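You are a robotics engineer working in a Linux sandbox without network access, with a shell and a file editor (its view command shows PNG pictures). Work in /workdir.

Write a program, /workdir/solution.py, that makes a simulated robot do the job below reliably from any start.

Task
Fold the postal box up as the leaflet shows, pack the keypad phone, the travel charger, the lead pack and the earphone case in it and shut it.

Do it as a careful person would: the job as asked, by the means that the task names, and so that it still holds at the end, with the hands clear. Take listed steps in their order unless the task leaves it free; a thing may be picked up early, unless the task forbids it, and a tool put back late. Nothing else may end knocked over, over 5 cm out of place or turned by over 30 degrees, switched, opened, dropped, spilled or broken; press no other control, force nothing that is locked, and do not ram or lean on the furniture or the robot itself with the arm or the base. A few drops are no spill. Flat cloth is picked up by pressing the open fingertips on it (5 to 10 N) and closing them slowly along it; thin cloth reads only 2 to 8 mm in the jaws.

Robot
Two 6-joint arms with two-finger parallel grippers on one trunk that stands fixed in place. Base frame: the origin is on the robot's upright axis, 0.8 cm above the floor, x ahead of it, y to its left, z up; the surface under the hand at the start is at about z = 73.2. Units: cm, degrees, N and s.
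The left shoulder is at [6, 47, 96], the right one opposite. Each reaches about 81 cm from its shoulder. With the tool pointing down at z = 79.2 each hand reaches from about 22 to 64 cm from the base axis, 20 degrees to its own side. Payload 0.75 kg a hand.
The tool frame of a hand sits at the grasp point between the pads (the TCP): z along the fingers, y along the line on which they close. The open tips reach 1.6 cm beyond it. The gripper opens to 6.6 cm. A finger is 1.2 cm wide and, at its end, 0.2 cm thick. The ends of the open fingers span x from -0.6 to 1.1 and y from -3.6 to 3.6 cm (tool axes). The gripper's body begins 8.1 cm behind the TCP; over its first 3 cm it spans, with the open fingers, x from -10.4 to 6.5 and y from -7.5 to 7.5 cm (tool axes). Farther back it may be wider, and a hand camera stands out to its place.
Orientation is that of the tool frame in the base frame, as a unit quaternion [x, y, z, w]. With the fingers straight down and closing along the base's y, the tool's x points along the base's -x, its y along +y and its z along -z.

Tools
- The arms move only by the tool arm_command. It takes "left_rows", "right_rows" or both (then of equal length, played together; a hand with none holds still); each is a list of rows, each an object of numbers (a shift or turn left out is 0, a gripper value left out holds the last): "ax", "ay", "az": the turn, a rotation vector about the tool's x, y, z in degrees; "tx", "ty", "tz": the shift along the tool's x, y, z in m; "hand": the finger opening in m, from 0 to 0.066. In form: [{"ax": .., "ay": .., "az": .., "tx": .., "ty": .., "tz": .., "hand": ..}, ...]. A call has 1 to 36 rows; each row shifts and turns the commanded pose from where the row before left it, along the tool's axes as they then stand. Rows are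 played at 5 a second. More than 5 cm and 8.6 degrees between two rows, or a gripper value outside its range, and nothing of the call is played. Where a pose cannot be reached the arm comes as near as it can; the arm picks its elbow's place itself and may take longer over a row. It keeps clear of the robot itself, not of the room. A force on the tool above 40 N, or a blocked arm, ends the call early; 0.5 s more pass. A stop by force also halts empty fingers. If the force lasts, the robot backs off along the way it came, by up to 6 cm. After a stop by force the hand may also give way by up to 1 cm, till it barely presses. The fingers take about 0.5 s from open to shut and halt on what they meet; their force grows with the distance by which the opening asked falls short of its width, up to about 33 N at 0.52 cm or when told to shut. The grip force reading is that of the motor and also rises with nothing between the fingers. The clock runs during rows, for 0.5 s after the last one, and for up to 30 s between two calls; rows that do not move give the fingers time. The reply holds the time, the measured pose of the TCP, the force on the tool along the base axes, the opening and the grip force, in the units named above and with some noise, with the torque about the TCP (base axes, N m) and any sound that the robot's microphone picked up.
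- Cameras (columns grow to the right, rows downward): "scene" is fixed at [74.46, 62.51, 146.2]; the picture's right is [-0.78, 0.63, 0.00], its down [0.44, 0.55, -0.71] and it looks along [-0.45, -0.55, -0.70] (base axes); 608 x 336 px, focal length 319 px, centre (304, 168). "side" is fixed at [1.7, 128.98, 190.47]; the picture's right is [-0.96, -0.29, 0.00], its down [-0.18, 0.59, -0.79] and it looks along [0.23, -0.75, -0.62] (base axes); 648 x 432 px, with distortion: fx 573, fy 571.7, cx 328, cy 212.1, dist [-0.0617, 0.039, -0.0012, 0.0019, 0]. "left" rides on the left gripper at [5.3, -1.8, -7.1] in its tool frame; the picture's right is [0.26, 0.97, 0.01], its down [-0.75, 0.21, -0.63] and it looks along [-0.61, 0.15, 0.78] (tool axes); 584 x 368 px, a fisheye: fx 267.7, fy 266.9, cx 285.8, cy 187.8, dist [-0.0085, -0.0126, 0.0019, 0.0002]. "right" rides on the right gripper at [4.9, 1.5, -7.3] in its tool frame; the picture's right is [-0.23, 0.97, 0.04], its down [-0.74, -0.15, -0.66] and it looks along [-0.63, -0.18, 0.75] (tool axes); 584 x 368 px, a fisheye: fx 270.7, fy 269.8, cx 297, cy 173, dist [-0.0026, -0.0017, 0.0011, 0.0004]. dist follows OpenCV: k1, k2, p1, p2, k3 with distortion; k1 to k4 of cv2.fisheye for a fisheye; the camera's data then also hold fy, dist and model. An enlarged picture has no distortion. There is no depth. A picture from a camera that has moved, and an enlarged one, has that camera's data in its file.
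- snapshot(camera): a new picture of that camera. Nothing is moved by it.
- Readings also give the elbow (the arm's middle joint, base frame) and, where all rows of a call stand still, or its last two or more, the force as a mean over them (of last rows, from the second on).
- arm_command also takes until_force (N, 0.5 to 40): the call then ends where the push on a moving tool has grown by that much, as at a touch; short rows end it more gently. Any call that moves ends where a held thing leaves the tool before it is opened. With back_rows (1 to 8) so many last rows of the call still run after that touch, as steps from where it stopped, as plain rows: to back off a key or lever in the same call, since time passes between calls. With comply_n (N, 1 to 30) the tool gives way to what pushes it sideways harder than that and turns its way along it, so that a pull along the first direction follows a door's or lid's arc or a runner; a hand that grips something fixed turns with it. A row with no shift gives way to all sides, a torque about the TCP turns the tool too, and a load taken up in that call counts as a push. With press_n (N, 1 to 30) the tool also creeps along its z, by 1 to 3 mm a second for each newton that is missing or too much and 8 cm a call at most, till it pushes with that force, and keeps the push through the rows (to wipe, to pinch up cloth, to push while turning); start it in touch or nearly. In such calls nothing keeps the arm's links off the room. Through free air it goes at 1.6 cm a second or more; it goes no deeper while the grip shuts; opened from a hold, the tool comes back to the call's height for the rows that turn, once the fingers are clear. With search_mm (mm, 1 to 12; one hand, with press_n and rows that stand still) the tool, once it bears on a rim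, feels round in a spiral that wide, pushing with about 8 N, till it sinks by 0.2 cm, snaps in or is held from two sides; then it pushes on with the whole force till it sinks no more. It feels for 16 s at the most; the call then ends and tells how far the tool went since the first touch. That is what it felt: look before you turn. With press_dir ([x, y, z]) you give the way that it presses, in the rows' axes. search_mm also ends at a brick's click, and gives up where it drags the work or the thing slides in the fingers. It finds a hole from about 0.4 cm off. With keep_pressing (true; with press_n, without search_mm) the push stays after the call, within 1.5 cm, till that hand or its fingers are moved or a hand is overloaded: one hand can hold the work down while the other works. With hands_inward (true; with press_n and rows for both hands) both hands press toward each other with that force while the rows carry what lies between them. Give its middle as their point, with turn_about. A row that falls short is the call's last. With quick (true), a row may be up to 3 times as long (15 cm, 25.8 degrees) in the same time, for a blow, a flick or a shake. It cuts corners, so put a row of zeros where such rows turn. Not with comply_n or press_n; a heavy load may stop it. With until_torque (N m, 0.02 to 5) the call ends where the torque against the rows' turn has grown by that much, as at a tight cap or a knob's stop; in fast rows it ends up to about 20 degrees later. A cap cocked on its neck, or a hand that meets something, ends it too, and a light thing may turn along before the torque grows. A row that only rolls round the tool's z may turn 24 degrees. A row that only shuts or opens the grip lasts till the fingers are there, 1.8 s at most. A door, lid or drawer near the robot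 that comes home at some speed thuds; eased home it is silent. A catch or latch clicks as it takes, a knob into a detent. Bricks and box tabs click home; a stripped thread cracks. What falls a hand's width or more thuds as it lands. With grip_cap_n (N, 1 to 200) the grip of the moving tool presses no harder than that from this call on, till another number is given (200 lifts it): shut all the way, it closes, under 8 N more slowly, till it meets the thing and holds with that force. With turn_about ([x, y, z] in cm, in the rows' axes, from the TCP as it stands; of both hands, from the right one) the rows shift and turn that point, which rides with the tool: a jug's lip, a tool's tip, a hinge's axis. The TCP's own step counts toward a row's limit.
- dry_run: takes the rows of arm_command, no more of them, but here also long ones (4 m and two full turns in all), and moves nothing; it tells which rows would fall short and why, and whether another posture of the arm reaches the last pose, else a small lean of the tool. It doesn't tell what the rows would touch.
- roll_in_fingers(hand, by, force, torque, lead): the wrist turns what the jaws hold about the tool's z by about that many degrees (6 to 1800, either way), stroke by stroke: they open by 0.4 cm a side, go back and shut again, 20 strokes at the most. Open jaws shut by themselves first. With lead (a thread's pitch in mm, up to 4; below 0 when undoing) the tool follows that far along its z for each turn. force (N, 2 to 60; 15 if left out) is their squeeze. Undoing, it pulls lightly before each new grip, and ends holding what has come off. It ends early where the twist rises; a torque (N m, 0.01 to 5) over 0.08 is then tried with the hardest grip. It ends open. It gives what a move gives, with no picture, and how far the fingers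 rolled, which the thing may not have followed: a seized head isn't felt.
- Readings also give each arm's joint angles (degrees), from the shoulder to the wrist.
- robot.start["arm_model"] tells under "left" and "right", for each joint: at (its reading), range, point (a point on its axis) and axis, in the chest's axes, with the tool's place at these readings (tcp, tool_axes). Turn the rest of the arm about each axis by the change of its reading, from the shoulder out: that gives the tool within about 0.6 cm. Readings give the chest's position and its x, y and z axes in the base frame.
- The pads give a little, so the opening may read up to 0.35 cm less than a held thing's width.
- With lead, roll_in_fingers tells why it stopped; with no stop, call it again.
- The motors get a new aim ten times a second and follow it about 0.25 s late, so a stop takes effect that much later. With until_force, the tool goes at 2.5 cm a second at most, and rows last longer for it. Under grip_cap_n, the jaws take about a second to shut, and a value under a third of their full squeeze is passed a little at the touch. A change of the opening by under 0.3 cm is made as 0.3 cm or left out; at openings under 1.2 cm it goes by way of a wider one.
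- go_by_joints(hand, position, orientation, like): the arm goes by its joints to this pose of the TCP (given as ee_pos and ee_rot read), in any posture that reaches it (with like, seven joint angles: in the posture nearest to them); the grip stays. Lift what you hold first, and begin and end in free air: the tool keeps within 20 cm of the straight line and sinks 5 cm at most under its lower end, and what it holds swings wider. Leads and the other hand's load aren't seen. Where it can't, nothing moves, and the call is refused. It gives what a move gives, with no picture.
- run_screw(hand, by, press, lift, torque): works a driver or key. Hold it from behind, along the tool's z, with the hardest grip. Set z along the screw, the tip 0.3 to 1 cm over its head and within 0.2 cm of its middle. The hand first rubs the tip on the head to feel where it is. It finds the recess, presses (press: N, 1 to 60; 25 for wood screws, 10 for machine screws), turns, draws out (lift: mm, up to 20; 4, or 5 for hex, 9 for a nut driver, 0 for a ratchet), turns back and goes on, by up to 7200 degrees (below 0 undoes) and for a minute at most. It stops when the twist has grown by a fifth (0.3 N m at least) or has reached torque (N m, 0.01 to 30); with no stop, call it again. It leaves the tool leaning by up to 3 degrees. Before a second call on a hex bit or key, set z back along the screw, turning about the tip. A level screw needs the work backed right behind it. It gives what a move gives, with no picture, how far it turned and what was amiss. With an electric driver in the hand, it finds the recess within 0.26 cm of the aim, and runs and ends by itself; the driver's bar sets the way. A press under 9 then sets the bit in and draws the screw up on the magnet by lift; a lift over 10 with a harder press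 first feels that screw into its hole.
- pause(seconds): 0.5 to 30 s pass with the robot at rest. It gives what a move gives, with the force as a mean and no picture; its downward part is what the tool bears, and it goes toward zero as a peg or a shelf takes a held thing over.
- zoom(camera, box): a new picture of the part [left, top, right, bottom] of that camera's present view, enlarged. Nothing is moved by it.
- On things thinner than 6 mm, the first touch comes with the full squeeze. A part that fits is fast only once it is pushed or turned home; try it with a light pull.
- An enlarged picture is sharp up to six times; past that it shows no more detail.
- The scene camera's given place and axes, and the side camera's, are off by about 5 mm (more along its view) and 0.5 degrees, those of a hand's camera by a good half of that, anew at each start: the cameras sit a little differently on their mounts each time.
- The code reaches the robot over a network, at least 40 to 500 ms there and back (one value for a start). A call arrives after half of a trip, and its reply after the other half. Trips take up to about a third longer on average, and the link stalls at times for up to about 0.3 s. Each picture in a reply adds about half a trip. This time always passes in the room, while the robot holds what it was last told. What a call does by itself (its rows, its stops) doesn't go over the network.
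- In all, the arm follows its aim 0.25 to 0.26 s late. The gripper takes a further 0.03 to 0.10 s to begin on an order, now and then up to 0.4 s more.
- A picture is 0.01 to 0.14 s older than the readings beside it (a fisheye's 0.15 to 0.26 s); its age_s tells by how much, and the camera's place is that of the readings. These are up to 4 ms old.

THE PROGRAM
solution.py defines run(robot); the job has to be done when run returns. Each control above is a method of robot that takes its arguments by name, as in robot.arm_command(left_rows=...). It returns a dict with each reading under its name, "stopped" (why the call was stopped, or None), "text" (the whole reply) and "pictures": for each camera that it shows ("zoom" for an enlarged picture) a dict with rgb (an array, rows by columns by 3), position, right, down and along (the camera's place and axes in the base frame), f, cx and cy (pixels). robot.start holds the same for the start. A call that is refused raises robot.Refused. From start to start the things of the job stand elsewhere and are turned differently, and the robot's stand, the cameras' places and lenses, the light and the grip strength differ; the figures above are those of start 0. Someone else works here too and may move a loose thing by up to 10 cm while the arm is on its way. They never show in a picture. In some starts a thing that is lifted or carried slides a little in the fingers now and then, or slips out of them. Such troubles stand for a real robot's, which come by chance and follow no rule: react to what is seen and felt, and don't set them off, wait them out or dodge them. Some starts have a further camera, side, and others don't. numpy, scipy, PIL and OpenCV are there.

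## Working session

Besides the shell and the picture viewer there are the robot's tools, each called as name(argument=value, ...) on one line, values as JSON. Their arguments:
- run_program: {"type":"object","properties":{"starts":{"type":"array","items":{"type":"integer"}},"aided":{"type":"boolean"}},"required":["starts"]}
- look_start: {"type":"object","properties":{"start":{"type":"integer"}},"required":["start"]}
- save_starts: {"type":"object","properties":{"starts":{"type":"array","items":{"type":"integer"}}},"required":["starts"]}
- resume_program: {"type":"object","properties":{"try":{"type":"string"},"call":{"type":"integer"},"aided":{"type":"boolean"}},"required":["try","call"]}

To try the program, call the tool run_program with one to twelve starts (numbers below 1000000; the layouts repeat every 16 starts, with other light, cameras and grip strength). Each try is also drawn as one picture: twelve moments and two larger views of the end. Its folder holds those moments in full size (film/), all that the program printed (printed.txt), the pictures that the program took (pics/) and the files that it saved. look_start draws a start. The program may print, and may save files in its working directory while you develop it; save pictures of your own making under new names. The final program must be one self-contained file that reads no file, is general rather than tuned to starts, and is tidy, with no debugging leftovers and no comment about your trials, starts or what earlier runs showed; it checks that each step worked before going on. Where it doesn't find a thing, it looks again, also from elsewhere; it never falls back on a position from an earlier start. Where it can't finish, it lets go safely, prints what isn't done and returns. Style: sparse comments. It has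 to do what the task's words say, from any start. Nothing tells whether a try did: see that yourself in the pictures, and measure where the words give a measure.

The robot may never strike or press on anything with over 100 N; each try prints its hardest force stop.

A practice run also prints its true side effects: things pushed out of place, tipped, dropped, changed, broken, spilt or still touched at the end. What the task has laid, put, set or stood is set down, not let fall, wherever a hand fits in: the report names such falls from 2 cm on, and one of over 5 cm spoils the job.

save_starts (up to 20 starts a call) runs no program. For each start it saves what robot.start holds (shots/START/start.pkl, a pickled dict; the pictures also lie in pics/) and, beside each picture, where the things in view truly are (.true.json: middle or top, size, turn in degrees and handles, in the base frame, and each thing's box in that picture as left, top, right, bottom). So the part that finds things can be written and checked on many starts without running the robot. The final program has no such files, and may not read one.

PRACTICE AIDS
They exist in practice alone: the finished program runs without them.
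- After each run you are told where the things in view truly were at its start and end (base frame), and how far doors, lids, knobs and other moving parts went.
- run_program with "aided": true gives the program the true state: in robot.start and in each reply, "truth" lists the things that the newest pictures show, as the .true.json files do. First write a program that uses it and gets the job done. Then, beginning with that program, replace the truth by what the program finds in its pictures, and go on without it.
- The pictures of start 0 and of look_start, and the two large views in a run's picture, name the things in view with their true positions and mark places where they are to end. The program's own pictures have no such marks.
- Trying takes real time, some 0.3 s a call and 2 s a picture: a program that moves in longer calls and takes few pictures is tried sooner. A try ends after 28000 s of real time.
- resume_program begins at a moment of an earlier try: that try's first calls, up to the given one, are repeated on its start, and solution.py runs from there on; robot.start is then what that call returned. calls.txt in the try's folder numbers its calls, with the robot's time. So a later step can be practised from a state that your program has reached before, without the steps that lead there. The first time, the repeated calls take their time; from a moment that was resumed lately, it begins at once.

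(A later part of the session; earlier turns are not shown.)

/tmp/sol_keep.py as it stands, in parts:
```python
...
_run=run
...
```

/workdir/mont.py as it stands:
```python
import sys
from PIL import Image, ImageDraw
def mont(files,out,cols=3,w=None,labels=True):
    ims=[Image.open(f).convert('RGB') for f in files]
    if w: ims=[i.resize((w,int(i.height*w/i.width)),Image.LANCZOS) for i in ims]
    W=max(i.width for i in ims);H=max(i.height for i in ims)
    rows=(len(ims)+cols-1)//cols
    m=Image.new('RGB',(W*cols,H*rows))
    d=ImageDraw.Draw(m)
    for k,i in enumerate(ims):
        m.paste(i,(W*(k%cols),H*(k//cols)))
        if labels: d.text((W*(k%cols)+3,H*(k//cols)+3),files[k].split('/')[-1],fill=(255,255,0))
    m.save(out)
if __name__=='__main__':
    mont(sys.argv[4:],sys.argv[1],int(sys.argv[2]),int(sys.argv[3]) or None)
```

```bash
cd /workdir/runs/109_start608003/pics; python3 /workdir/mont.py /tmp/e3.png 5 400 $(ls *.png | sort -n | tail -30); tail -60 ../calls.txt | awk '{printf "%s:%s:%s ", $1,$2,$4}'
```

```text
1137:1695.9:snapshot 1138:1696.9:arm_command 1139:1698.5:arm_command 1140:1701.3:arm_command 1141:1707.2:arm_command 1142:1717.8:pause 1143:1718.0:zoom 1144:1718.2:zoom 1145:1718.4:snapshot 1146:1718.6:snapshot 1147:1726.8:arm_command 1148:1726.9:snapshot 1149:1736.9:go_by_joints 1150:1737.8:go_by_joints 1151:1740.2:arm_command 1152:1742.3:arm_command 1153:1742.4:zoom 1154:1742.6:zoom 1155:1742.9:snapshot 1156:1743.1:snapshot 1157:1744.9:arm_command 1158:1745.9:arm_command 1159:1747.0:arm_command 1160:1748.4:arm_command 1161:1749.9:arm_command 1162:1750.7:arm_command 1163:1751.6:arm_command 1164:1752.8:arm_command 1165:1754.9:arm_command 1166:1757.0:arm_command 1167:1758.8:arm_command 1168:1760.3:arm_command 1169:1761.5:arm_command 1170:1762.6:arm_command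 1171:1764.4:arm_command 1172:1764.6:zoom 1173:1764.8:zoom 1174:1765.0:snapshot 1175:1765.2:snapshot 1176:1767.9:arm_command 1177:1768.0:snapshot 1178:1773.1:arm_command 1179:1773.3:snapshot 1180:1777.6:arm_command 1181:1777.8:snapshot 1182:1778.7:arm_command 1183:1780.4:arm_command 1184:1783.0:arm_command 1185:1785.5:arm_command 1186:1796.1:pause 1187:1796.3:zoom 1188:1796.6:zoom 1189:1796.8:snapshot 1190:1797.0:snapshot 1191:1807.6:arm_command 1192:1807.7:snapshot 1193:1815.5:arm_command 1194:1815.7:snapshot 1195:1819.6:arm_command 1196:1820.9:arm_command 
```

View /tmp/e3.png

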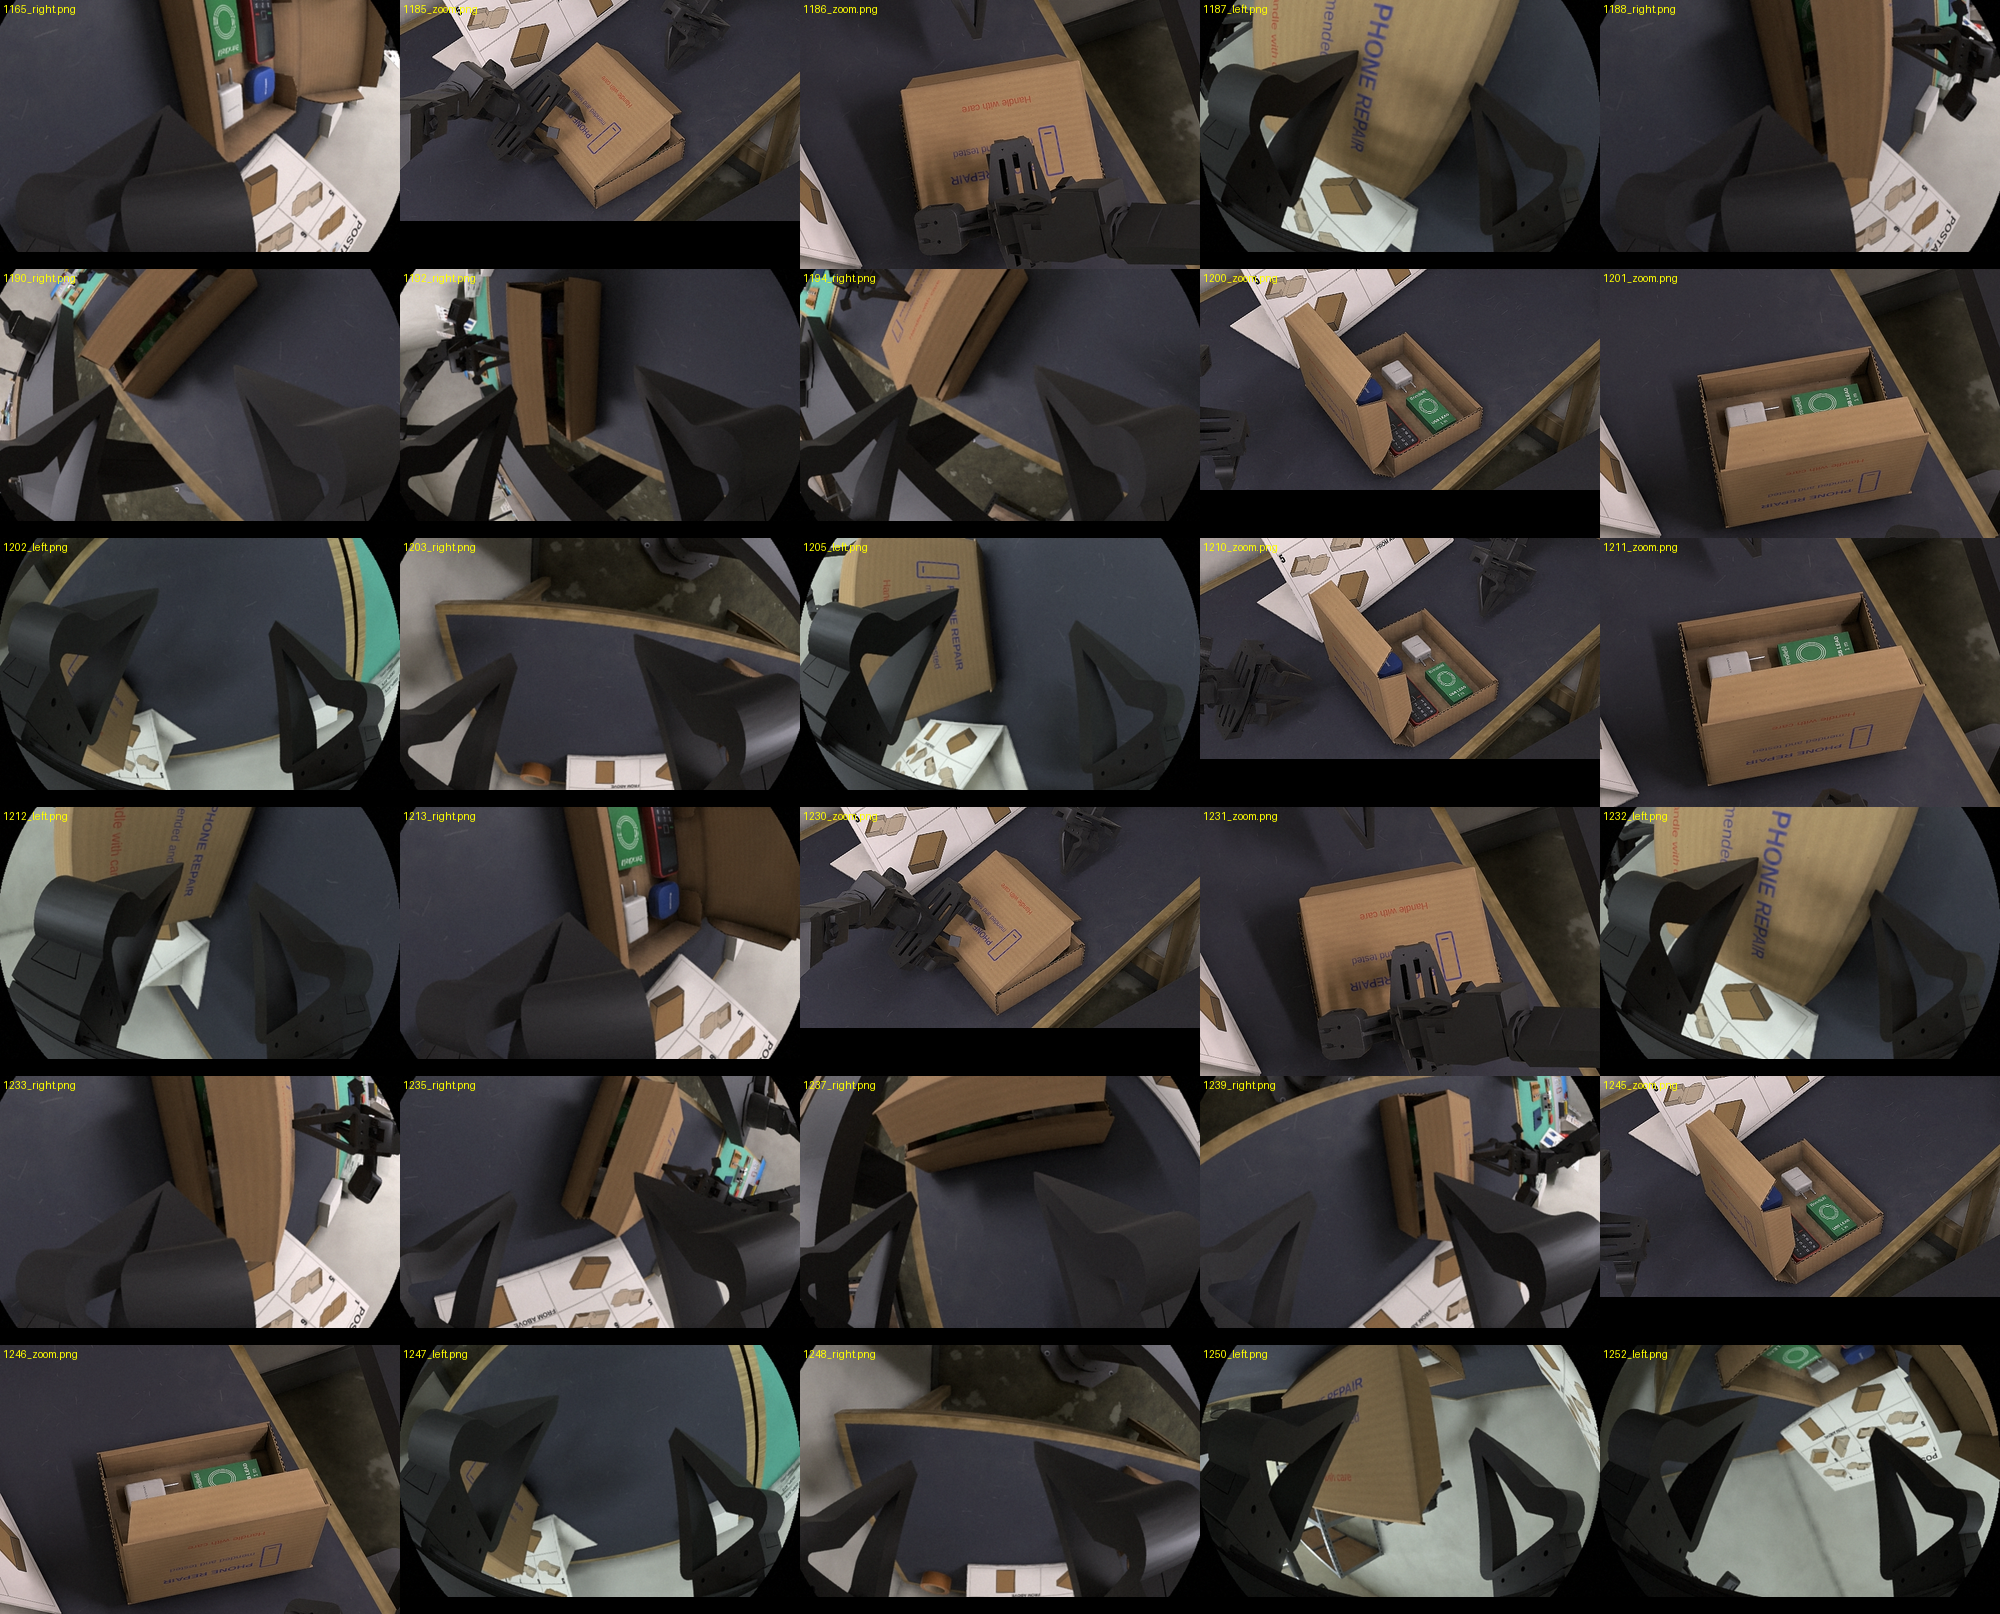

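```bash
cd /workdir; sed -n 1236,1378p solution.py; sed -n 1479,1506p solution.py; sed -n 1863,1982p solution.py; sed -n 1998,2058p solution.py; grep -n "^class Shut" -A52 solution.py
```

```text
        super().__init__(robot)
        self.stands = [Stand(robot.start, name) for name in robot.start['pictures'] if name not in SIDES]

    def snap(self, camera):
        return Sight(self.robot.snapshot(camera=camera.side)['pictures'][camera.side], camera, self.arms)

    def enlarge(self, stand, pts):
        view = stand.view
        px = view.pixels(pts, stand.camera_pose(None, stand.errors))
        low = np.clip(px.min(0) - 10, 0, (view.w - 60, view.h - 40))
        high = np.clip(px.max(0) + 10, low + (60, 40), (view.w, view.h))
        reply = self.robot.zoom(camera=stand.side, box=[int(v) for v in (*low, *high)])
        return Sight(reply['pictures']['zoom'], stand, self.arms)

    def matches(self, sights, reach, *more):
        others = [PLATFORM] + self.fixtures + self.things()
        return [match for match in (sight.edges(self.box, others, reach, *more) for sight in sights) if match]

    def guesses(self, sights, far, yaws):
        """For each range of turns, the place where the box covers the most card."""
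        start, pts = self.box.place, carried(stacked(self.box.panels())[FACES.panel], FACES.point)
        masks, middle = [sight.softened(sight.card, 0.6, start[:3, 3]) for sight in sights], shift(*pts.mean(0)[:2])

        def place(p):
            return shift(p.dx, p.dy) @ start @ middle @ turn(Z, p.yaw) @ inv(middle)

        def cost(p):
            return -100 * sum(sample(mask, sight.pixels(apply(place(p), pts))).mean(1) for sight, mask in zip(sights, masks))

        return [place(self.search(cost, dict(dx=(-far, 0, far), dy=(-far, 0, far), yaw=yaw), 18, 30)) for yaw in yaws]

    def fit(self, sights, spreads, reaches, chosen=slice(None)):
        """Adjusts the box's place, creases and cameras, each within its spread, till the edges lie on those seen."""
        box = self.box
        spreads = {**spreads, **dict.fromkeys(sights, self.JITTER)}
        state = {'place': np.r_[box.place[:3, 3], heading(box.place)], **box.angles, **dict.fromkeys(sights, np.zeros(6)),
                 **{camera: camera.errors for camera in self.arms + self.stands}}
        ends = np.cumsum([np.size(spread) for spread in spreads.values()])
        slots = {key: np.arange(end - np.size(spread), end).reshape(np.shape(spread)) for (key, spread), end in zip(spreads.items(), ends)}
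        x = np.zeros(ends[-1])
        for camera in set(self.arms + self.stands) & set(spreads):
            x[slots[camera]], state[camera] = camera.errors / spreads[camera], 0

        def value(key, x):
            return state[key] + x[..., slots[key]] * spreads[key] if key in slots else state[key]

        def place(x):
            return pose(rot(Z, value('place', x)[..., 3]), value('place', x)[..., :3])

        def misses(match, x):
            sight = match.sight
            eye = sight.camera.camera_pose(sight.q, value(sight.camera, x)) @ twist(value(sight, x))
            frames = (inv(eye) @ place(x))[..., None, :, :] @ stacked(panel_poses({name: value(name, x) for name in PANELS}))
            return (carried(frames[:, match.panel], match.point) * match.plane).sum(-1) * match.found / match.blur

        for reach in reaches:
            parts = []
            for match in self.matches(sights, reach, None, chosen):
                used = np.hstack([slots[key] for key in ('place', *PANELS, match.sight, match.sight.camera) if key in slots])
                miss = misses(match, np.vstack([x, x + 0.002 * np.eye(len(x))[used]]))
                parts.append((used, x[used], miss[0], (miss[1:] - miss[0]) / 0.002))
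            for loose in (4, 2, 1, 1):
                known, pull = np.eye(len(x)), x.copy()
                for used, then, miss, slope in parts:
                    miss = miss + (x[used] - then) @ slope
                    weighted = slope * 0.3 / (1 + (miss / loose / 2) ** 2) ** 2
                    known[np.ix_(used, used)] += weighted @ slope.T
                    pull[used] += weighted @ miss
                x = x - np.linalg.solve(known, pull)
            box.place = place(x)
            box.angles = {name: float(value(name, x)) for name in PANELS}
            for sight in sights:
                sight.camera.errors = value(sight.camera, x)
                sight.T = sight.camera.camera_pose(sight.q, sight.camera.errors) @ twist(value(sight, x))
        doubt = np.sqrt(np.diag(np.linalg.inv(known)))
        return {key: doubt[slot] * spreads[key] for key, slot in slots.items()}

    def agreement(self, sights, chosen=slice(None)):
        return np.concatenate([np.zeros(10)] + [match.found for match in self.matches(sights, 0.25, None, chosen)]).mean()

    def follow(self, sights, chosen, far=12):
        """Finds the box's place by the chosen edges, also where it has been moved."""
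        def attempt(place):
            self.box.place = place
            self.fit(sights, {'place': np.array([2, 2, 0.001, 5])}, (1.6, 1.6, 1, 0.6, 0.4), chosen)
            return self.agreement(sights, chosen), self.box.place

        tried = [attempt(self.box.place)]
        if tried[0][0] < 0.55:
            tried += [attempt(place) for place in self.guesses(sights, far, [(yaw - 12, yaw, yaw + 12) for yaw in range(-2 * far, 2 * far + 1, 24)])]
        self.box.place = max(tried, key=lambda entry: entry[0] + 0.08 * (entry is tried[0]))[1]

    def scan(self, sights, loose):
        """Tries the loose creases through their ranges."""
        def bent(angles):
            return {name: angle for group, angle in zip(loose, angles) for name in group.names}

        def merit(angles, reach):
            return sum((match.found - match.due).sum() for match in self.matches(sights, reach, bent(angles)))

        reach = 0.9 if 'lid' in loose[-1].names else 0.4
        rough = sorted(product(*(np.arange(group.low, group.high + 1, 7.0) for group in loose)), key=lambda angles: -merit(angles, reach))
        fine = [np.add(near, step) for near in rough[:4] for step in product((-2.3, 0, 2.3), repeat=len(loose))]
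        self.box.angles.update(bent(max(fine, key=lambda angles: merit(angles, 0.3))))

    def measure(self, sights, loose):
        """Brings the box up to date; tells whether the loose panels were seen well."""
        names = {name for group in loose for name in group.names}
        moved = np.array([bool(lineage(name) & names) for name in PANELS])[EDGES.panel]
        self.follow(sights, ~moved)
        if loose:
            self.scan(sights, loose)
        spreads = {name: 8.0 if name in names else 3.0 for name, angle in self.box.angles.items() if name in names or angle}
        before = self.box.angles
        doubt = self.fit(sights, {'place': np.array([1, 1, 0.001, 3]), **spreads}, (0.5, 0.35, 0.25))
        self.box.angles.update({name: before[name] for name in spreads if name not in names})
        return self.agreement(sights) > 0.55 and (not loose or doubt[loose[0].names[0]] < 2.5 and self.agreement(sights, moved) > 0.5)


SHEET_WIDTH, SHEET_LEAN, SHEET_HEIGHT = 42.6, 17.3, 26.5
LEAFLET = prism(np.array([(-1, -1), (1.15, -1), (1.15, 1), (1, 1)]) * (SHEET_LEAN, SHEET_HEIGHT),
                -SHEET_WIDTH / 2, SHEET_WIDTH / 2) @ turn(X, -90)


class Surveyor(Watcher):
    """Gets to know the table, and uses the flat blank as a target for measuring the arms' and cameras' errors."""

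    def balance(self, sights, pts, tint, ranks):
        """Takes the colour cast out of each camera by the darker or the brighter of these points."""
        for camera in {sight.camera for sight in sights}:
            seen = np.vstack([sample(sight.rgb, sight.pixels(pts))[sight.sees(pts, [PLATFORM])]
                              for sight in sights if sight.camera is camera])
            if len(seen) > 40:
                low, high = np.percentile(seen.sum(1), ranks)
                gains = tint / (np.median(seen[(seen.sum(1) >= low) & (seen.sum(1) <= high)], 0) + 1)
                camera.gains = gains / gains.mean()
        for sight in sights:
            sight.develop()

    def calibrate(self, sights, reaches):
        self.fit(sights, {'place': np.array([5, 5, 2, 10]), **{sight.camera: sight.camera.SPREAD for sight in sights}}, reaches)
        self.table = self.box.place[2, 3] - HALF
        return self.agreement(sights)
            chosen.append(options[norm((options[:, None] - chosen) / options.std(0)).min(1).argmax()])
        while len(chosen) > 1:
            chosen = sorted(chosen[1:], key=lambda q: gap(arm.goal, arm.true_pose(q))[1] + np.abs(q - arm.aim).max())
            sights.append(self.look_from(arm, chosen[0]))
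        self.park(arm)
        return sights

    def peek(self, pts, near, far, slant=52):
        """A picture by a free hand, from where the fewest of these points are hidden."""
        def hidden(option):
            arm, q = option
            sights[arm].T = arm.camera_pose(q)
            return 0.001 * np.abs(q - arm.aim).max() - sights[arm].sees(pts, hiding).mean()

        sights, hiding = {arm: Sight(arm.picture, arm, self.arms, WIDE) for arm in self.arms if not arm.engaged}, self.scenery()
        options = [(arm, q) for arm in sights for q in self.viewpoints(arm, pts.mean(0), near, far, slant)[:15]]
        return [self.look_from(*min(options, key=hidden))] if options else []

    def overview(self):
        return [self.snap(camera) for camera in self.stands + self.arms]

    def close_ups(self):
        pts = apply(self.box.place, self.box.outline())
        return [self.enlarge(stand, np.vstack([pts, pts + 5 * Z])) for stand in self.stands]

    def survey(self):
        sights = self.overview()
        for _ in range(3):
    def sweep(self, move):
        p = self.swing(move)
        self.box.angles.update({name: max(set_after(angle), self.box.angles[name]) for name, angle in move.bent(move.to).items()})
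        self.play(p.arm, [move.swung(p, angle) for angle in np.linspace(move.to, move.edge()[1] - 15, 9)[1:]], step=1.5)
        self.withdraw(p.arm)

    def roll(self, move):
        p = self.swing(move)
        self.drive(p.arm, [move.rolled(p, t) for t in np.linspace(0, 4, 12)], 3)
        holder = self.other(p.arm)
        self.move(holder, holder.goal, 0.3 * holder.push)
        self.play(p.arm, [move.rolled(p, t) for t in np.linspace(4, 5, 6)])
        for force in (0, 10, 14, 18, 20):
            self.jaws(p.arm, 0, rest=3)
            if force and not self.heard:
                # The tabs stand over their slots; rocking the grip draws them down.
                self.play(p.arm, [move.rolled(p, 7)], False, force, angle=2)
            self.send({p.arm: [(p.arm.aim, FREE, p.arm.opening + wider) for wider in np.repeat((0.35, 0.7, 1.05), 3)]})
            if self.heard or p.arm.opening > 3.7:
                break
            self.play(p.arm, [move.rolled(p, 6)], False)
        self.box.angles.update(LOCKED)
        self.play(p.arm, [move.rolled(p, 3.5)._replace(push=np.zeros(3))])
        self.withdraw(p.arm)

    def tuck(self, move):
        p = self.begin(move)
        stages = move.stroke(p)
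        self.descend(p.arm, stages[0].pose)
        self.drive(p.arm, stages[1:], 5)
        self.play(p.arm, [move.stage(p, angle)._replace(push=np.zeros(3)) for angle in (140, 110, 80)], step=1.5)
        self.withdraw(p.arm)

    def put(self, move):
        if not self.in_reach(move.item):
            self.prepare(Fetch(move.item))
            self.set_aside(move.item.name, [])
            return
        p = self.prepare(move)
        self.transfer(p, move.item, self.box.place @ move.slot @ turn(Z, p.flip), True)

    def together(self, places, *stages):
        """Plays a stage for each hand, by where that hand takes the box to be; returns how far each trails."""
        tracks, points = {}, {}
        for (arm, place), stage in zip(places.items(), stages):
            T, points[arm] = place @ stage.pose, apply(place, stage.point)
            tracks[arm] = self.track(arm, T, wrench(place[:3, :3] @ stage.push, points[arm] - T[:3, 3]), stage.opening, 0.4, 2.5)
        self.send(tracks)
        return {arm: self.trailing(arm, point) for arm, point in points.items()}

    def bring_lid(self, move, p):
        """The box slides against the front hand meanwhile; returns where each hand has felt it."""
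        rear, front = p.arm, self.other(p.arm)
        self.hover(front, Guide.pose(p), 0)
        front.engaged = True
        self.hover(rear, *move.beside(p)[:2])
        self.confirm()
        self.descend(front, Guide.pose(p))
        self.descend(rear, move.beside(p).pose)
        miss = self.drive(rear, move.stroke(p), 4)
        if miss[2] < -1:
            raise Failed('the wings do not go in')
        self.box.angles.update(move.bent(move.to))
        touched = apply(inv(self.box.place) @ front.pose, TIP_Z * Z)[1] + WALL_Y + HALF
        places = {rear: self.box.place @ shift(y=-miss[1]), front: self.box.place @ shift(y=touched)}
        self.together({rear: places[rear]}, move.behind(p, 0.5, 1.5))
        self.withdraw(front)
        self.confirm(1.5)
        return places

    def lead_flap(self, move, p, places):
        front, lid = self.other(p.arm), max(self.box.angles['lid'], 68)

        def pinch(*how):
            stage = move.pinch(p, *how)
            return self.together(places, move.behind(p, max(stage.push[1], 0) + 0.8), stage)[front]

        def goes_in(most):
            for flap in (72, 90, most):
                if pinch(lid, flap, 3, 0.8)[1] > 0.9:
                    raise Failed('the flap is caught')
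                self.settle(front, 0.25, 1)
            for arm in places:
                self.settle(arm, tries=1)
            return pinch(80, most)[2] > -0.9

        astride = move.pinch(p, lid, 55)
        self.hover(front, *astride[:2])
        self.descend(front, inv(self.box.place) @ places[front] @ astride.pose, 3)
        if lid < 80 and not any(goes_in(most) for most in (99, 108, 117)):
            raise Failed('the flap does not go in')
        for how in ((83, 70, 1.8, 2), (84, 40, 2.5, 2), (88, 35, 3.5, 3), (91, 35, 3.5, 5), (89, 35, 3.5, 0))[lid >= 80:]:
            pinch(*how)
        self.box.angles.update(back=88, lid=92, flap=88)

    def shut(self, move):
        self.box.angles['flap'] = min(self.box.angles['flap'], 70)
        p = self.prepare(move)
        front = self.other(p.arm)
        try:
            self.lead_flap(move, p, self.bring_lid(move, p))
        finally:
            # A lid that does not hold gets the room and the time to show it.
            if front.engaged:
                self.withdraw(front)
                self.move(front, self.box.place @ Guide.pose(p, -13, 13, 25, front.asked))
            self.clear_hands()
            self.robot.pause(seconds=10)


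ON_BASE, ON_LID = Press((-7, 0, 7), (-6, 0, 6)), Press((-7, 0, 7), (16, 21.7, 27))
WALLS, WINGS = ['side+', 'side-'], ['wing+', 'wing-']
EARS = [end + ' ear' + tag for end in ('front', 'back') for tag in '+-']


class Job(Folder):
    """The leaflet's steps, each repeated till the pictures show it done."""

    doubtful = ()

    def fold(self, names, least, work, plan):
        """Works on creases, the handiest first; plan makes the move from a crease's name and its tries so far."""
        tries = dict.fromkeys(names, 0)
        while True:
            due = [name for name in names if self.box.angles[name] < least - 1.5 * tries[name]]
            if not due:
                return
            name = min(due, key=lambda name: self.stance(plan(name, 0)).score) if due[1:] else due[0]
            if tries[name] == 5:
                raise Failed(f'the {name} does not stay folded')
            self.attempt(work, plan(name, tries[name]))
            tries[name] += 1

    def raise_sides(self):
        self.fold(WALLS, 87, self.sweep, lambda name, tries: Sweep(self.box, name, ON_BASE, 171 + 2 * tries))

    def turn_in_ears(self):
        self.fold(EARS, 86, self.tuck, lambda name, tries: Tuck(self.box, name, ON_BASE, 169 + 2 * tries))
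        self.fold(WALLS, 87, self.sweep, lambda name, tries: Sweep(self.box, name, ON_BASE, 97 + 18 * tries))

    def repeat(self, done, work, plan, trouble):
        tries = 0
        while not done():
            if tries == 3:
                raise Failed(trouble)
            self.attempt(work, plan())
            tries += 1

    def roll_front_wall(self):
        self.repeat(lambda: self.heard and self.box.angles['front'] > 82, self.roll, lambda: Roll(self.box, ON_BASE),
                    'the front wall does not lock')
        self.box.angles.update(LOCKED)

    def fold_lid_edges(self):
        self.fold(WINGS, 89, self.sweep, lambda name, tries: Sweep(self.box, name, ON_LID, 172 + 2 * tries))
        self.fold(['flap'], 55, self.sweep, lambda name, tries: Sweep(self.box, name, Press((-7, 0, 7), (17.5, 20, 24)), 122 + 6 * tries))

    def raise_back_wall(self):
        self.fold(['back'], 20, self.sweep, lambda name, tries: Lid(self.box, Press((-7, 0, 7), (-5, 0, 4), 15), 106))

    @staticmethod
    def slot(item):
        """Two rows, with room for the fingers beside each thing."""
        long, wide = item.size[:2] / 2
        x, y, yaw = {'earphone case': (8.4 - wide, 3.7, 90), 'keypad phone': (long - 9.4, 6.8 - wide, 0),
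                     'lead pack': (long - 9.2, wide - 5.2, 0), 'travel charger': (5.2, wide - 5.1, 0)}[item.name]
        return shift(x, y, HALF) @ turn(Z, yaw)

    def check_packed(self, name):
        try:
            item = self.locate(name)
        except Failed:
            # The box may have come to hide it.
            self.prepare(Fetch(self.items[name]))
            item = self.locate(name)
        corners = apply(inv(self.box.place), item.corners(-0.4))
        self.packed.discard(name)
        if (outside_by(rectangle(-10.6, 10.6, -7.5, 8), corners) < 0).all():
            self.packed.add(name)
        return name in self.packed

1038:class Shut(Lid):
1039-    """One hand brings the lid over and holds the back wall upright; the other pinches the flap in and leads it down."""
1040-
1041-    def __init__(self, box):
1042-        super().__init__(box, Guide, 90 + max(box.angles['lid'], 62))
1043-        self.ranges = dict(along=(-0.3, 0, 0.3), pitch=(-35, 0, 35), lean=(-68, -62, -57), spin=SPIN)
1044-
1045-    def swung(self, p, angle):
1046-        if angle > 120 and self.bent(angle)['back'] > 80:
1047-            return self.behind(p, 5, 2.5, angle)
1048-        # A lid that has been shut before is pushed near its crease, or its wings would come down on the ears.
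1049-        share = np.interp(self.box.angles['lid'], (20, 45), (1, 0.4))
1050-        reach = np.interp(angle, (75, 120), (12.3, 5.3))
1051-        opening = np.clip(self.edge(self.bent(angle))[0][2] - 5, 0, share * WIDE)
1052-        return self.stage(p, self.bent(angle), p.lean, 0, 8 / reach, LENGTH['lid'] - share * reach, opening, True)
1053-
1054-    def behind(self, p, forward, down=0, angle=None):
1055-        tip, angle = vec(p.along, WALL_Y + HALF, 3.5), angle or self.to
1056-        frame = pose(p=tip) @ turn(X, p.lean - (39 + p.lean) * (angle - 120) / 32) @ shift(y=-WIDE / 2)
1057-        return Stage(hand(frame, p.pitch, p.spin), WIDE, self.bent(angle), vec(0, -forward, -down), tip, -Z)
1058-
1059-    def pinch(self, p, lid, flap, reach=3.0, down=1.5):
1060-        """The upper fingertip is on the lid, the lower one on the flap."""
1061-        top = self.box.crease('flap', {'back': 90, 'lid': lid})
1062-        face = top @ turn(X, flap)
1063-        upper, lower = apply(top, (0, -3.2, -HALF)), apply(face, (0, reach, -HALF))
1064-        span, push = upper - lower, down * top[:3, 2] + spring(self.box, 'flap', flap) / 2.4 * face[:3, 2]
1065-        return Stage(Guide.pose(p, *upper[1:], np.degrees(np.arctan2(span[2], span[1])), norm(span)), norm(span),
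1066-                     {'back': 90, 'lid': lid, 'flap': flap}, push, (upper + lower) / 2)
1067-
1068-    def stages(self, p):
1069-        return super().stages(p) + [self.behind(p, 5)._replace(held=held) for held in ((-6.5, 13.5, 5), (-9, 11, 35))]
1070-
1071-
1072-class Tuck(Move):
1073-    """A fingertip leads an ear round the end of its wall, low down: pushed higher up, the wall tips and the ear digs in."""
1074-
1075-    ranges = dict(pitch=(14, 25, 42), last_lean=(10, 22, 28), spin=SPIN)
1076-
1077-    def __init__(self, box, name, hold, to):
1078-        self.box, self.name, self.hold, self.to = box, name, hold, to
1079-        wall = PANELS[name][0]
1080-        self.loose = [Loose([name], -49, 119), Loose([wall], box.angles[wall], box.angles[wall])]
1081-
1082-    def stage(self, p, angle):
1083-        _, _, way, outline = PANELS[self.name]
1084-        out, end = np.sign(outline[0, 0]), way[1]
1085-        along, onward = vec(-out * sin(angle), end * cos(angle), 0), -vec(out * cos(angle), end * sin(angle), 0)
1086-        tip = vec(out * SIDE_X, end * EAR_Y, 1.6) + 4.4 * along - (0.2 + 0.45 * abs(sin(angle))) * onward
1087-        opening, lean = np.interp(angle, (60, 130), (5.5, 2.0)), np.interp(angle, (90, 150), (0, 1)) * p.last_lean
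1088-        frame = pose(p=tip) @ turn(Z, 90) @ turn(X, -out * lean) @ shift(y=out * opening / 2)
1089-        return Stage(hand(frame, end * p.pitch, p.spin), opening, {self.name: max(angle + 10, self.box.angles[self.name])},
1090-                     onward * spring(self.box, self.name, angle) / 4.4, tip, onward)
```

```bash
cd /workdir; cp solution.py old/solution_109.py; rm -rf old/src_109; cp -r src old/src_109; ls src; cat mk.sh fin.sh; cat src/x_dev.py src/x_job.py; cat lib.py
```

```text
a_base.py
b_kin.py
c_box.py
c_item.py
d_arm.py
e_rig.py
f_sight.py
g_moves.py
h_plan.py
h_watch.py
h_x_survey.py
h_y_handle.py
i_fold.py
j_job.py
x_dev.py
x_job.py
cd /workdir; cat src/[a-w]_*.py src/x_{dev,job}.py $@ > solution.py
cd /workdir; cat src/[a-w]_*.py | grep -v 'self\.note(' | sed 's/, px=px)/)/' > solution.py


def wrap(deg, period=360):
    return (deg + period / 2) % period - period / 2


import pickle
LOG=[]
def _slim(r): return {**r,'pictures':{k:{a:b for a,b in v.items() if a!='rgb'} for k,v in r.get('pictures',{}).items()}}
class Rec:
    def __init__(s,robot):
        s.r=robot; s.start=robot.start; s.Refused=robot.Refused; s.n=0; s.truth={}
        LOG.append(('start',{},_slim(robot.start),0))
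    def __getattr__(s,name):
        def f(**kw):
            s.n+=1
            r=getattr(s.r,name)(**kw)
            LOG.append((name,kw,_slim(r),s.n))
            if name=='arm_command':
                s.truth={}
                for l in r['text'].split('\n'):
                    if 'short by' in l or 'thud' in l or 'crack' in l: print('  TEXT',s.n,l[:10],l[-90:])
            s.truth.update({t['name']:t for t in r.get('truth',[])})
            return r
        return f
    def save(s):
        pickle.dump(LOG,open('log.pkl','wb'))
import json, time, traceback, glob
def show(p): return ' '.join(f'{k.replace("hold_","h")}={v:.1f}' if k!='arm' else v.side for k,v in vars(p).items())
def tname(k):
    n=k.replace('postal box ','').replace('lid ','').replace('wall top','rim').replace(' wall','')
    if n.startswith('left '): n=n[5:]+'-'
    if n.startswith('right '): n=n[6:]+'+'
    return n
class _P(pickle.Pickler):
    def persistent_id(s,o):
        if isinstance(o,type) and globals().get(o.__name__) is o and o.__module__==Rec.__module__: return o.__name__
class _U(pickle.Unpickler):
    def persistent_load(s,n): return globals()[n]
STEPS='survey raise_sides turn_in_ears roll_front_wall fold_lid_edges raise_back_wall pack shut_lid'.split()
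class Dev(Job):
    walls=[];verbose=1;watch=();off=np.eye(4);step='survey'
    def dump(s,name):
        r=s.robot;s.n=r.n;s.robot=None;rep=s.reply;s.reply={k:v for k,v in rep.items() if k!='pictures'}
        for c in s.stands: c.view.rgb=None
        for a in s.arms: a.picture=dict(a.picture,rgb=a.picture['rgb'].shape)
        _P(open(name+'.ck','wb')).dump(s.__dict__);s.robot=r;s.fill()
    def fill(s):
        for a in s.arms: a.picture['rgb']=np.zeros(a.picture['rgb'],np.uint8)
    def ck(s,name):
        s.dump(str(s.robot.n));print('CK',s.robot.n,name,'t=%.0f'%s.reply['clock'],flush=True)
    @classmethod
    def load(c,robot,f):
        s=c.__new__(c);s.__dict__=_U(open('/workdir/runs/'+f+'.ck','rb')).load();s.robot=robot;robot.n=s.n
        for a in s.arms:
            if not hasattr(a,'picture'): a.picture=dict(json.load(open('/workdir/runs/073_'+f[4:].split('/')[0]+'/pics/000_%s.json'%a.side)),rgb=(368,584,3))
        s.fill();s.__dict__.setdefault("baffled",False);[(a.__dict__.setdefault("drift",.1),a.__dict__.setdefault("posture",[*a.q[:2],0,*a.q[2:]])) for a in s.arms]
        return s
    @classmethod
    def auto(c,robot,*names):
        return c.load(robot,min(names,key=lambda f:abs(c.load(robot,f).reply['clock']-robot.start['clock'])))
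    def attempt(s,work,move):
        s.ck(type(move).__name__+' '+(getattr(move,'name','') or move.item.name)+' '+str(getattr(move,'to','')));super().attempt(work,move)
    def prepare(s,move):
        p=super().prepare(move);print(' plan',show(p));return p
    def place_for(s,move):
        T,p=super().place_for(move);print(' place',s.box.place[:2,3].round(1),heading(s.box.place).round(),'->',T[:2,3].round(1),heading(T).round(),'fault %.1f'%p.fault);return T,p
    def transfer(s,p,item,target,*a):
        print(' transfer',s.robot.n,item.name,item.place[:2,3].round(1),'->',target[:2,3].round(1),show(p));super().transfer(p,item,target,*a)
    def locate(s,name):
        n=s.robot.n;it=super().locate(name);t=s.robot.truth.get(name)
        if t: print('  item',s.robot.n,name,'calls',s.robot.n-n,'err',(apply(s.off,t['centre'])-it.place[:3,3])[:2].round(1),round(wrap(heading(it.place)-90-t['yaw'],180)),(it.size[1::-1]-t['size'][:2]).round(1),'box',apply(inv(s.box.place),it.place[:3,3])[:2].round(1),'tilt',t['tilt'])
        return it
    def tangles(s,T): return {tname(t['name']):t['now'] for t in T if 'now' in t and t['name'].startswith('postal')}
    def tplace(s):
        b=s.robot.truth.get('postal box');return b and [s.off@shift(*b['centre'])@turn(Z,b['yaw']),b['tilt']]
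    def survey(s):
        super().survey();T=s.tplace()
        if T: s.off=s.box.place@inv(T[0]);print('survey',s.robot.n,(s.box.place-T[0])[:3,3].round(2))
    def note(s,arm,stage,more=0):
        A=s.tangles(s.reply.get('truth',[]));e=s.box.place[:3,:3].T@(arm.pose[:3,3]-arm.goal[:3,3]);T=s.tplace()
        bb=' box %s %d %s'%((inv(s.box.place)@T[0])[:3,3].round(1),round(heading(inv(s.box.place)@T[0])),T[1]) if T else ''
        print('    .',s.robot.n,' '.join('%s %.0f/%.0f'%(k,v,A.get(k,np.nan)) for k,v in (stage.bent or {}).items()),'flap %.0f'%A.get('flap',np.nan) if s.step=='shut_lid' else '','e',e.round(1),'w',arm.opening,'m%.1f'%more,bb,'CLICK'*bool(s.heard and s.step=='roll_front_wall'))
    def look(s,loose=()):
        s.loose=loose;s.dump('look%d'%s.robot.n);return super().look(loose)
    def measure(s,sights,loose):
        ok=super().measure(sights,loose);A=s.tangles(s.robot.truth.values());T=s.tplace();E=s.box.angles
        D=inv(s.box.place)@T[0] if T else np.eye(4)
        bad=[k for k in A if abs(A[k]-E[k])>4]
        print('  look',s.robot.n,s.box.place[:2,3].round(1),heading(s.box.place).round(),'d%.2f'%norm(D[:2,3]),'ag%.2f'%s.agreement(sights),'' if ok else 'UNSURE',' '.join('%s=%.0f/%.0f'%(k,E[k],A.get(k,np.nan))+'!'*(k in bad) for k in dict.fromkeys([*(n for g in loose for n in g.names),*bad])))
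        return ok
    def go(s,last='shut_lid'):
        for k in STEPS[STEPS.index(s.step):STEPS.index(last)+1]: getattr(s,k)()
def _wrap(k,f):
    def g(s):
        s.step=k;f(s);print('DONE',k,s.robot.n,'t=%.0f'%s.reply['clock'],flush=True)
    g.__name__=k;return g
for _k in STEPS: setattr(Dev,_k,_wrap(_k,getattr(Dev,_k)))
_run=run
def run(robot):
    import sys
    robot=Rec(robot);so=sys.stdout;sys.stdout=open('dev.txt','w')
    try: main(robot)
    except Exception: traceback.print_exc(limit=-2,file=so);traceback.print_exc(limit=-4,file=sys.stdout)
    finally: robot.save();sys.stdout.close();sys.stdout=so
def _once(s):
    s.attempt(s.shut,Shut(s.box));r=s.robot.pause(seconds=10);print('END',s.tangles(s.robot.snapshot(camera='scene').get('truth',[])))
Dev.once=_once
_unit=unit;_said=set()
def unit(v):
    if (norm(v)==0).any():
        import sys;f=sys._getframe(1);k=(f.f_code.co_name,f.f_lineno,f.f_back.f_code.co_name)
        if k not in _said: _said.add(k);print('  ZERO',k)
    return _unit(v)
import glob,json,pickle,sys,time,os
for _f in sorted(glob.glob('/workdir/src/[a-w]_*.py'))+['/workdir/src/x_dev.py','/workdir/src/x_job.py']: exec(compile(open(_f).read(),_f,'exec'))
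np.set_printoptions(precision=2,suppress=True,linewidth=200)
STARTS=sorted(int(d.split('/')[-1]) for d in glob.glob('/workdir/shots/*'))
def start(s): return pickle.load(open(f'/workdir/shots/{s}/start.pkl','rb'))
def truth(s):
    D={}
    for f in glob.glob(f'/workdir/shots/{s}/pics/000_*.true.json'):
        T=json.load(open(f));D.update({t['name']:t for t in (T if isinstance(T,list) else T['things'])})
    return D
def sheet(ims,cols,out='/tmp/o.png',scale=1):
    H=max(i.shape[0] for i in ims);W=max(i.shape[1] for i in ims);M=np.zeros((H*-(-len(ims)//cols),W*cols,3),np.uint8)
    for k,i in enumerate(ims):
        i=np.clip(i,0,255).astype(np.uint8);i=i if i.ndim==3 else i[...,None]
        M[H*(k//cols):H*(k//cols)+i.shape[0],W*(k%cols):W*(k%cols)+i.shape[1]]=i
    cv2.imwrite(out,cv2.resize(M,None,fx=scale,fy=scale,interpolation=cv2.INTER_AREA if scale<1 else cv2.INTER_NEAREST)[...,::-1])
def overlay(J,S,reach=.3):
    ims=[]
    for s in S:
        im=np.clip(s.colour*1.3,0,255).astype(np.uint8);im[s.open<.5]//=2
        for m in J.matches([s],reach):
            for p,f in zip(m.px,m.found): cv2.circle(im,tuple(np.int32(p*16)),12,(0,255,0) if f else (255,0,0),-1,cv2.LINE_AA,4)
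        ims.append(im)
    return ims
class _R:
    class Refused(Exception): pass
_LOGS={}
def log(run):
    if run not in _LOGS: _LOGS[run]={n:(name,kw,r) for name,kw,r,n in pickle.load(open(f'/workdir/runs/{run}/log.pkl','rb'))}
    return _LOGS[run]
def looks(run): return sorted(int(f.split('look')[-1][:-3]) for f in glob.glob(f'/workdir/runs/{run}/look*.ck'))
def picfile(run,n):
    L=log(run);ns=[k for k in L if k and L[k][2]['pictures']]
    fs=sorted((f for f in glob.glob(f'/workdir/runs/{run}/pics/*.png')),key=lambda f:int(f.split('/')[-1].split('_')[0]))
    return fs[len(fs)-len(ns)+ns.index(n)]
def sight(J,run,n):
    name,kw,r=log(run)[n];k,pic=list(r['pictures'].items())[0]
    pic=dict(pic,rgb=cv2.imread(picfile(run,n))[...,::-1])
    J.robot.truth.update({t['name']:t for t in r.get('truth',[])});J.robot.n=n
    return Sight(pic,{c.side:c for c in J.stands+J.arms}[kw['camera']],J.arms)
def relook(run,n,extra=0,name='look'):
    r=_R();J=Dev.load(r,f'{run}/{name}{n}');L=log(run);r.truth={t['name']:t for t in L[n][2].get('truth',[])};S=[]
    while n+1 in L:
        n+=1
        if L[n][0] in('zoom','snapshot'): S.append(sight(J,run,n))
        elif extra and L[n+1][0]=='snapshot':
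            extra-=1
            for a in J.arms: a.read(L[n][2])
        else: break
    return J,S
def trueangles(J): return {k:v for k,v in J.tangles(J.robot.truth.values()).items()}
def crop(s,im,pt,r,size=400):
    c=s.pixels(pt);h=r*s.f[0]/norm(pt-s.T[:3,3]);k=size/2/h
    return cv2.warpAffine(im,np.array([[k,0,size/2-k*c[0]],[0,k,size/2-k*c[1]]]),(size,size),flags=cv2.INTER_CUBIC)
```

```bash
cd /workdir; sed -n 735,831p solution.py; grep -n "^class Lid" -A32 solution.py
```

```text
CARD_TINT = np.array([1.19, 1.0, 0.7])


class Stand:
    """A camera that is fixed in the room."""

    SPREAD = np.array([0.5, 0.5, 1.0, 0.009, 0.009, 0.009])

    def __init__(self, start, side):
        self.side, self.view = side, View(start['pictures'][side])
        self.errors, self.gains = np.zeros(6), np.ones(3)

    def camera_pose(self, q, errors):
        return self.view.T @ twist(errors)


class Sight(View):
    """A picture, with where the arms were in it."""

    def __init__(self, pic, camera, arms, opening=None):
        super().__init__(pic)
        self.camera, self.q = camera, None
        self.open = np.zeros((self.h, self.w), np.float32)
        self.open[3:-3, 3:-3] = 1
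        balls = [np.c_[arm.balls(arm.q, arm.opening)][-13 * (arm is camera):] for arm in arms]
        self.balls = np.vstack(balls) + (0, 0, 0, 0.6)
        if camera in arms:
            self.q = camera.kin.inverse(self.T @ inv(camera.camera))
            cv2.circle(self.open, (self.w // 2, self.h // 2), int(0.485 * self.w) + 100, 0, 200)
            for finger in fingers(opening or camera.opening):
                outline = cv2.convexHull(np.int32(self.pixels(finger, camera.camera @ twist(camera.errors[12:]))))
                cv2.fillConvexPoly(self.open, outline, 0)
                cv2.polylines(self.open, [outline], True, 0, 24)
        self.develop()

    def develop(self):
        self.T = self.camera.camera_pose(self.q, self.camera.errors)
        self.colour = cv2.GaussianBlur(np.float32(self.rgb * self.camera.gains), (0, 0), 0.7)
        red, green, blue = cv2.split(cv2.GaussianBlur(self.colour, (0, 0), 1.0))
        self.card = np.clip(20 * (red - blue) / (red + green + blue + 30) - 1.1, 0, 1) * (red < 1.7 * green) * (red > green)
        self.tone = self.colour[..., 0] - 0.5 * self.colour[..., 2]
        self.pale = np.float32(self.colour.min(2) > min(20 + 1.7 * np.percentile(green[self.open > 0], 15), 150)) * (1 - self.card)

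    def softened(self, mask, size, at):
        return cv2.GaussianBlur(mask * self.open, (0, 0), size * self.f[0] / norm(self.T[:3, 3] - at))

    def sees(self, pts, solids):
        eye = self.T[:3, 3]
        rays, far = unit(pts - eye), norm(pts - eye)
        centres = self.balls[:, :3] - eye
        along = np.clip(rays @ centres.T, 0, far[:, None])
        behind_arm = (norm(centres) ** 2 - along * (2 * rays @ centres.T - along) < self.balls[:, 3] ** 2).any(1)
        return (sample(self.open, self.pixels(pts)) > 0.99) & ~behind_arm & ~blocked(solids, eye, rays, far - 0.45)

    def edges(self, box, others, reach, bent=None, chosen=slice(None)):
        """Seeks the card's outline and its dark cut edges within reach of where they should be."""
        index = np.arange(len(EDGES.panel))[chosen]
        frames, eye = (box.place @ stacked(box.panels(bent)))[EDGES.panel[index]], self.T[:3, 3]
        pts, normal, fluted = carried(frames, EDGES.point[index]), frames[:, :3, 2], EDGES.fluted[index]
        way = carried(frames, EDGES.point[index] + EDGES.way[index]) - pts
        ray, out = unit(pts - eye), np.cross(way, normal)
        across = unit(np.cross(way, ray))
        face, band = -(ray * normal).sum(1), -(ray * out).sum(1)
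        across *= np.where((across * out).sum(1) < 0, -1, 1)[:, None]
        lift = HALF * np.sign(face) * np.where(band < 0, 1, fluted - 1.0)
        scale, slabs = self.f[0] / norm(pts - eye), box.solids(bent, box.place)
        beyond = pts + across * np.maximum(0.45, 3.5 / scale)[:, None]
        outline = ~blocked(slabs, eye, unit(beyond - eye), 999)
        width = 2 * HALF * abs((across * normal).sum(1)) * scale * (band > 0)
        raised = EDGES.cut[index] & (pts[:, 2] > box.place[2, 3] + 1.2)
        due = (outline | raised | fluted & (width > 0.8)) & self.sees(pts + normal * HALF * np.sign(face)[:, None], slabs + others)
        if not due.any():
            return None
        index, lift, pts, normal, way, across, scale, outline, width = (
            a[due] for a in (index, lift, pts, normal, way, across, scale, outline, width))
        pts = pts + normal * lift[:, None]
        px = self.pixels(pts)
        tangent, outward = self.pixels(pts + 0.2 * way) - px, unit(self.pixels(pts + 0.1 * across) - px)[:, None]
        steps = np.linspace(-1, 1, 31)
        span = np.maximum(reach * scale, 2.5)[:, None, None] * outward
        line, side = px[:, None] + span * steps[:, None], (1.5 + width / 2)[:, None, None] * outward
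        inner, middle, outer = (sum(sample(self.tone, line + k * side + t * tangent[:, None]) for t in (-1, 0, 1)) for k in (-1, 0, 1))
        within, without = (sample(self.card, line + k * (side + 2 * outward)) for k in (-1, 1))
        strength = np.where(outline[:, None], abs(inner - outer), 1.3 * (abs(inner - middle) + abs(outer - middle))) / (inner.max(1)[:, None] + 30)
        rows, peaks = np.arange(len(px)), (strength >= np.roll(strength, 1, 1)) & (strength > np.roll(strength, -1, 1))
        merit = strength * peaks * within * np.where(outline[:, None], 1 - 0.7 * without, without) * (1 - 0.5 * steps ** 2)
        best = merit[:, 1:-1].argmax(1) + 1
        before, top, after = (strength[rows, best + k] for k in (-1, 0, 1))
        step = steps[best] + np.clip((after - before) / np.maximum(2 * top - before - after, 1e-6), -1, 1) / 30
        spot = px + span[:, 0] * step[:, None]
        plane = unit(np.cross(self.rays(spot, np.eye(4)), self.rays(spot + unit(tangent), np.eye(4))))
        return SimpleNamespace(sight=self, panel=EDGES.panel[index], point=EDGES.point[index] + lift[:, None] * Z, plane=plane,
                               found=merit[rows, best] > 0.14, due=np.where(outline, 0.5, 0.3),
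                               blur=np.hypot(0.6 / scale, 0.03 + reach / 8))

1008:class Lid(Sweep):
1009-    """The lid raises the back wall, and then comes over the tray."""
1010-
1011-    def __init__(self, box, hold, to):
1012-        super().__init__(box, 'back', hold, to, 48, 3.5)
1013-        self.last, self.first_lean = 'lid', -38
1014-        self.loose = [Loose(['back'], 0, 98), Loose(['lid'], -7, 98)]
1015-        self.ranges.update(lean=(-50, -44, -38), last_lean=(-48, -40, -20))
1016-
1017-    def bent(self, angle):
1018-        lid = max(angle - 90, self.box.angles['lid'])
1019-        return {'back': angle - lid, 'lid': lid}
1020-
1021-    def swung(self, p, angle):
1022-        lean = p.lean + (p.last_lean - p.lean) * np.interp(angle, (90, 180), (0, 1))
1023-        depth = min(np.interp(angle, (60, 135, 160), (2.2, 4, 7)), 1.2 * self.edge(self.bent(angle))[0][2])
1024-        return self.stage(p, self.bent(angle), lean, 0, 0.8, depth)
1025-
1026-
1027-class Guide:
1028-    """The hand in front of the box, by the place of its upper fingertip."""
1029-
1030-    ranges = dict(hold_pitch=(-45, 0, 45), hold_spin=SPIN)
1031-    force = 3
1032-
1033-    @staticmethod
1034-    def pose(p, y=-9.3, z=3.6, lean=38, opening=0):
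1035-        return hand(shift(0, y, z) @ turn(X, lean) @ shift(y=-opening / 2), p.hold_pitch, p.hold_spin)
1036-
1037-
1038-class Shut(Lid):
1039-    """One hand brings the lid over and holds the back wall upright; the other pinches the flap in and leads it down."""
1040-
```

```bash
cd /workdir; cat /tmp/m.py; cat > /tmp/m.py <<'E'
def main(robot):
    global Job
    Job=Dev;_run(robot)
E
bash mk.sh /tmp/m.py
```

```text
def main(robot):
    global Job
    Job=Dev;_run(robot)
```

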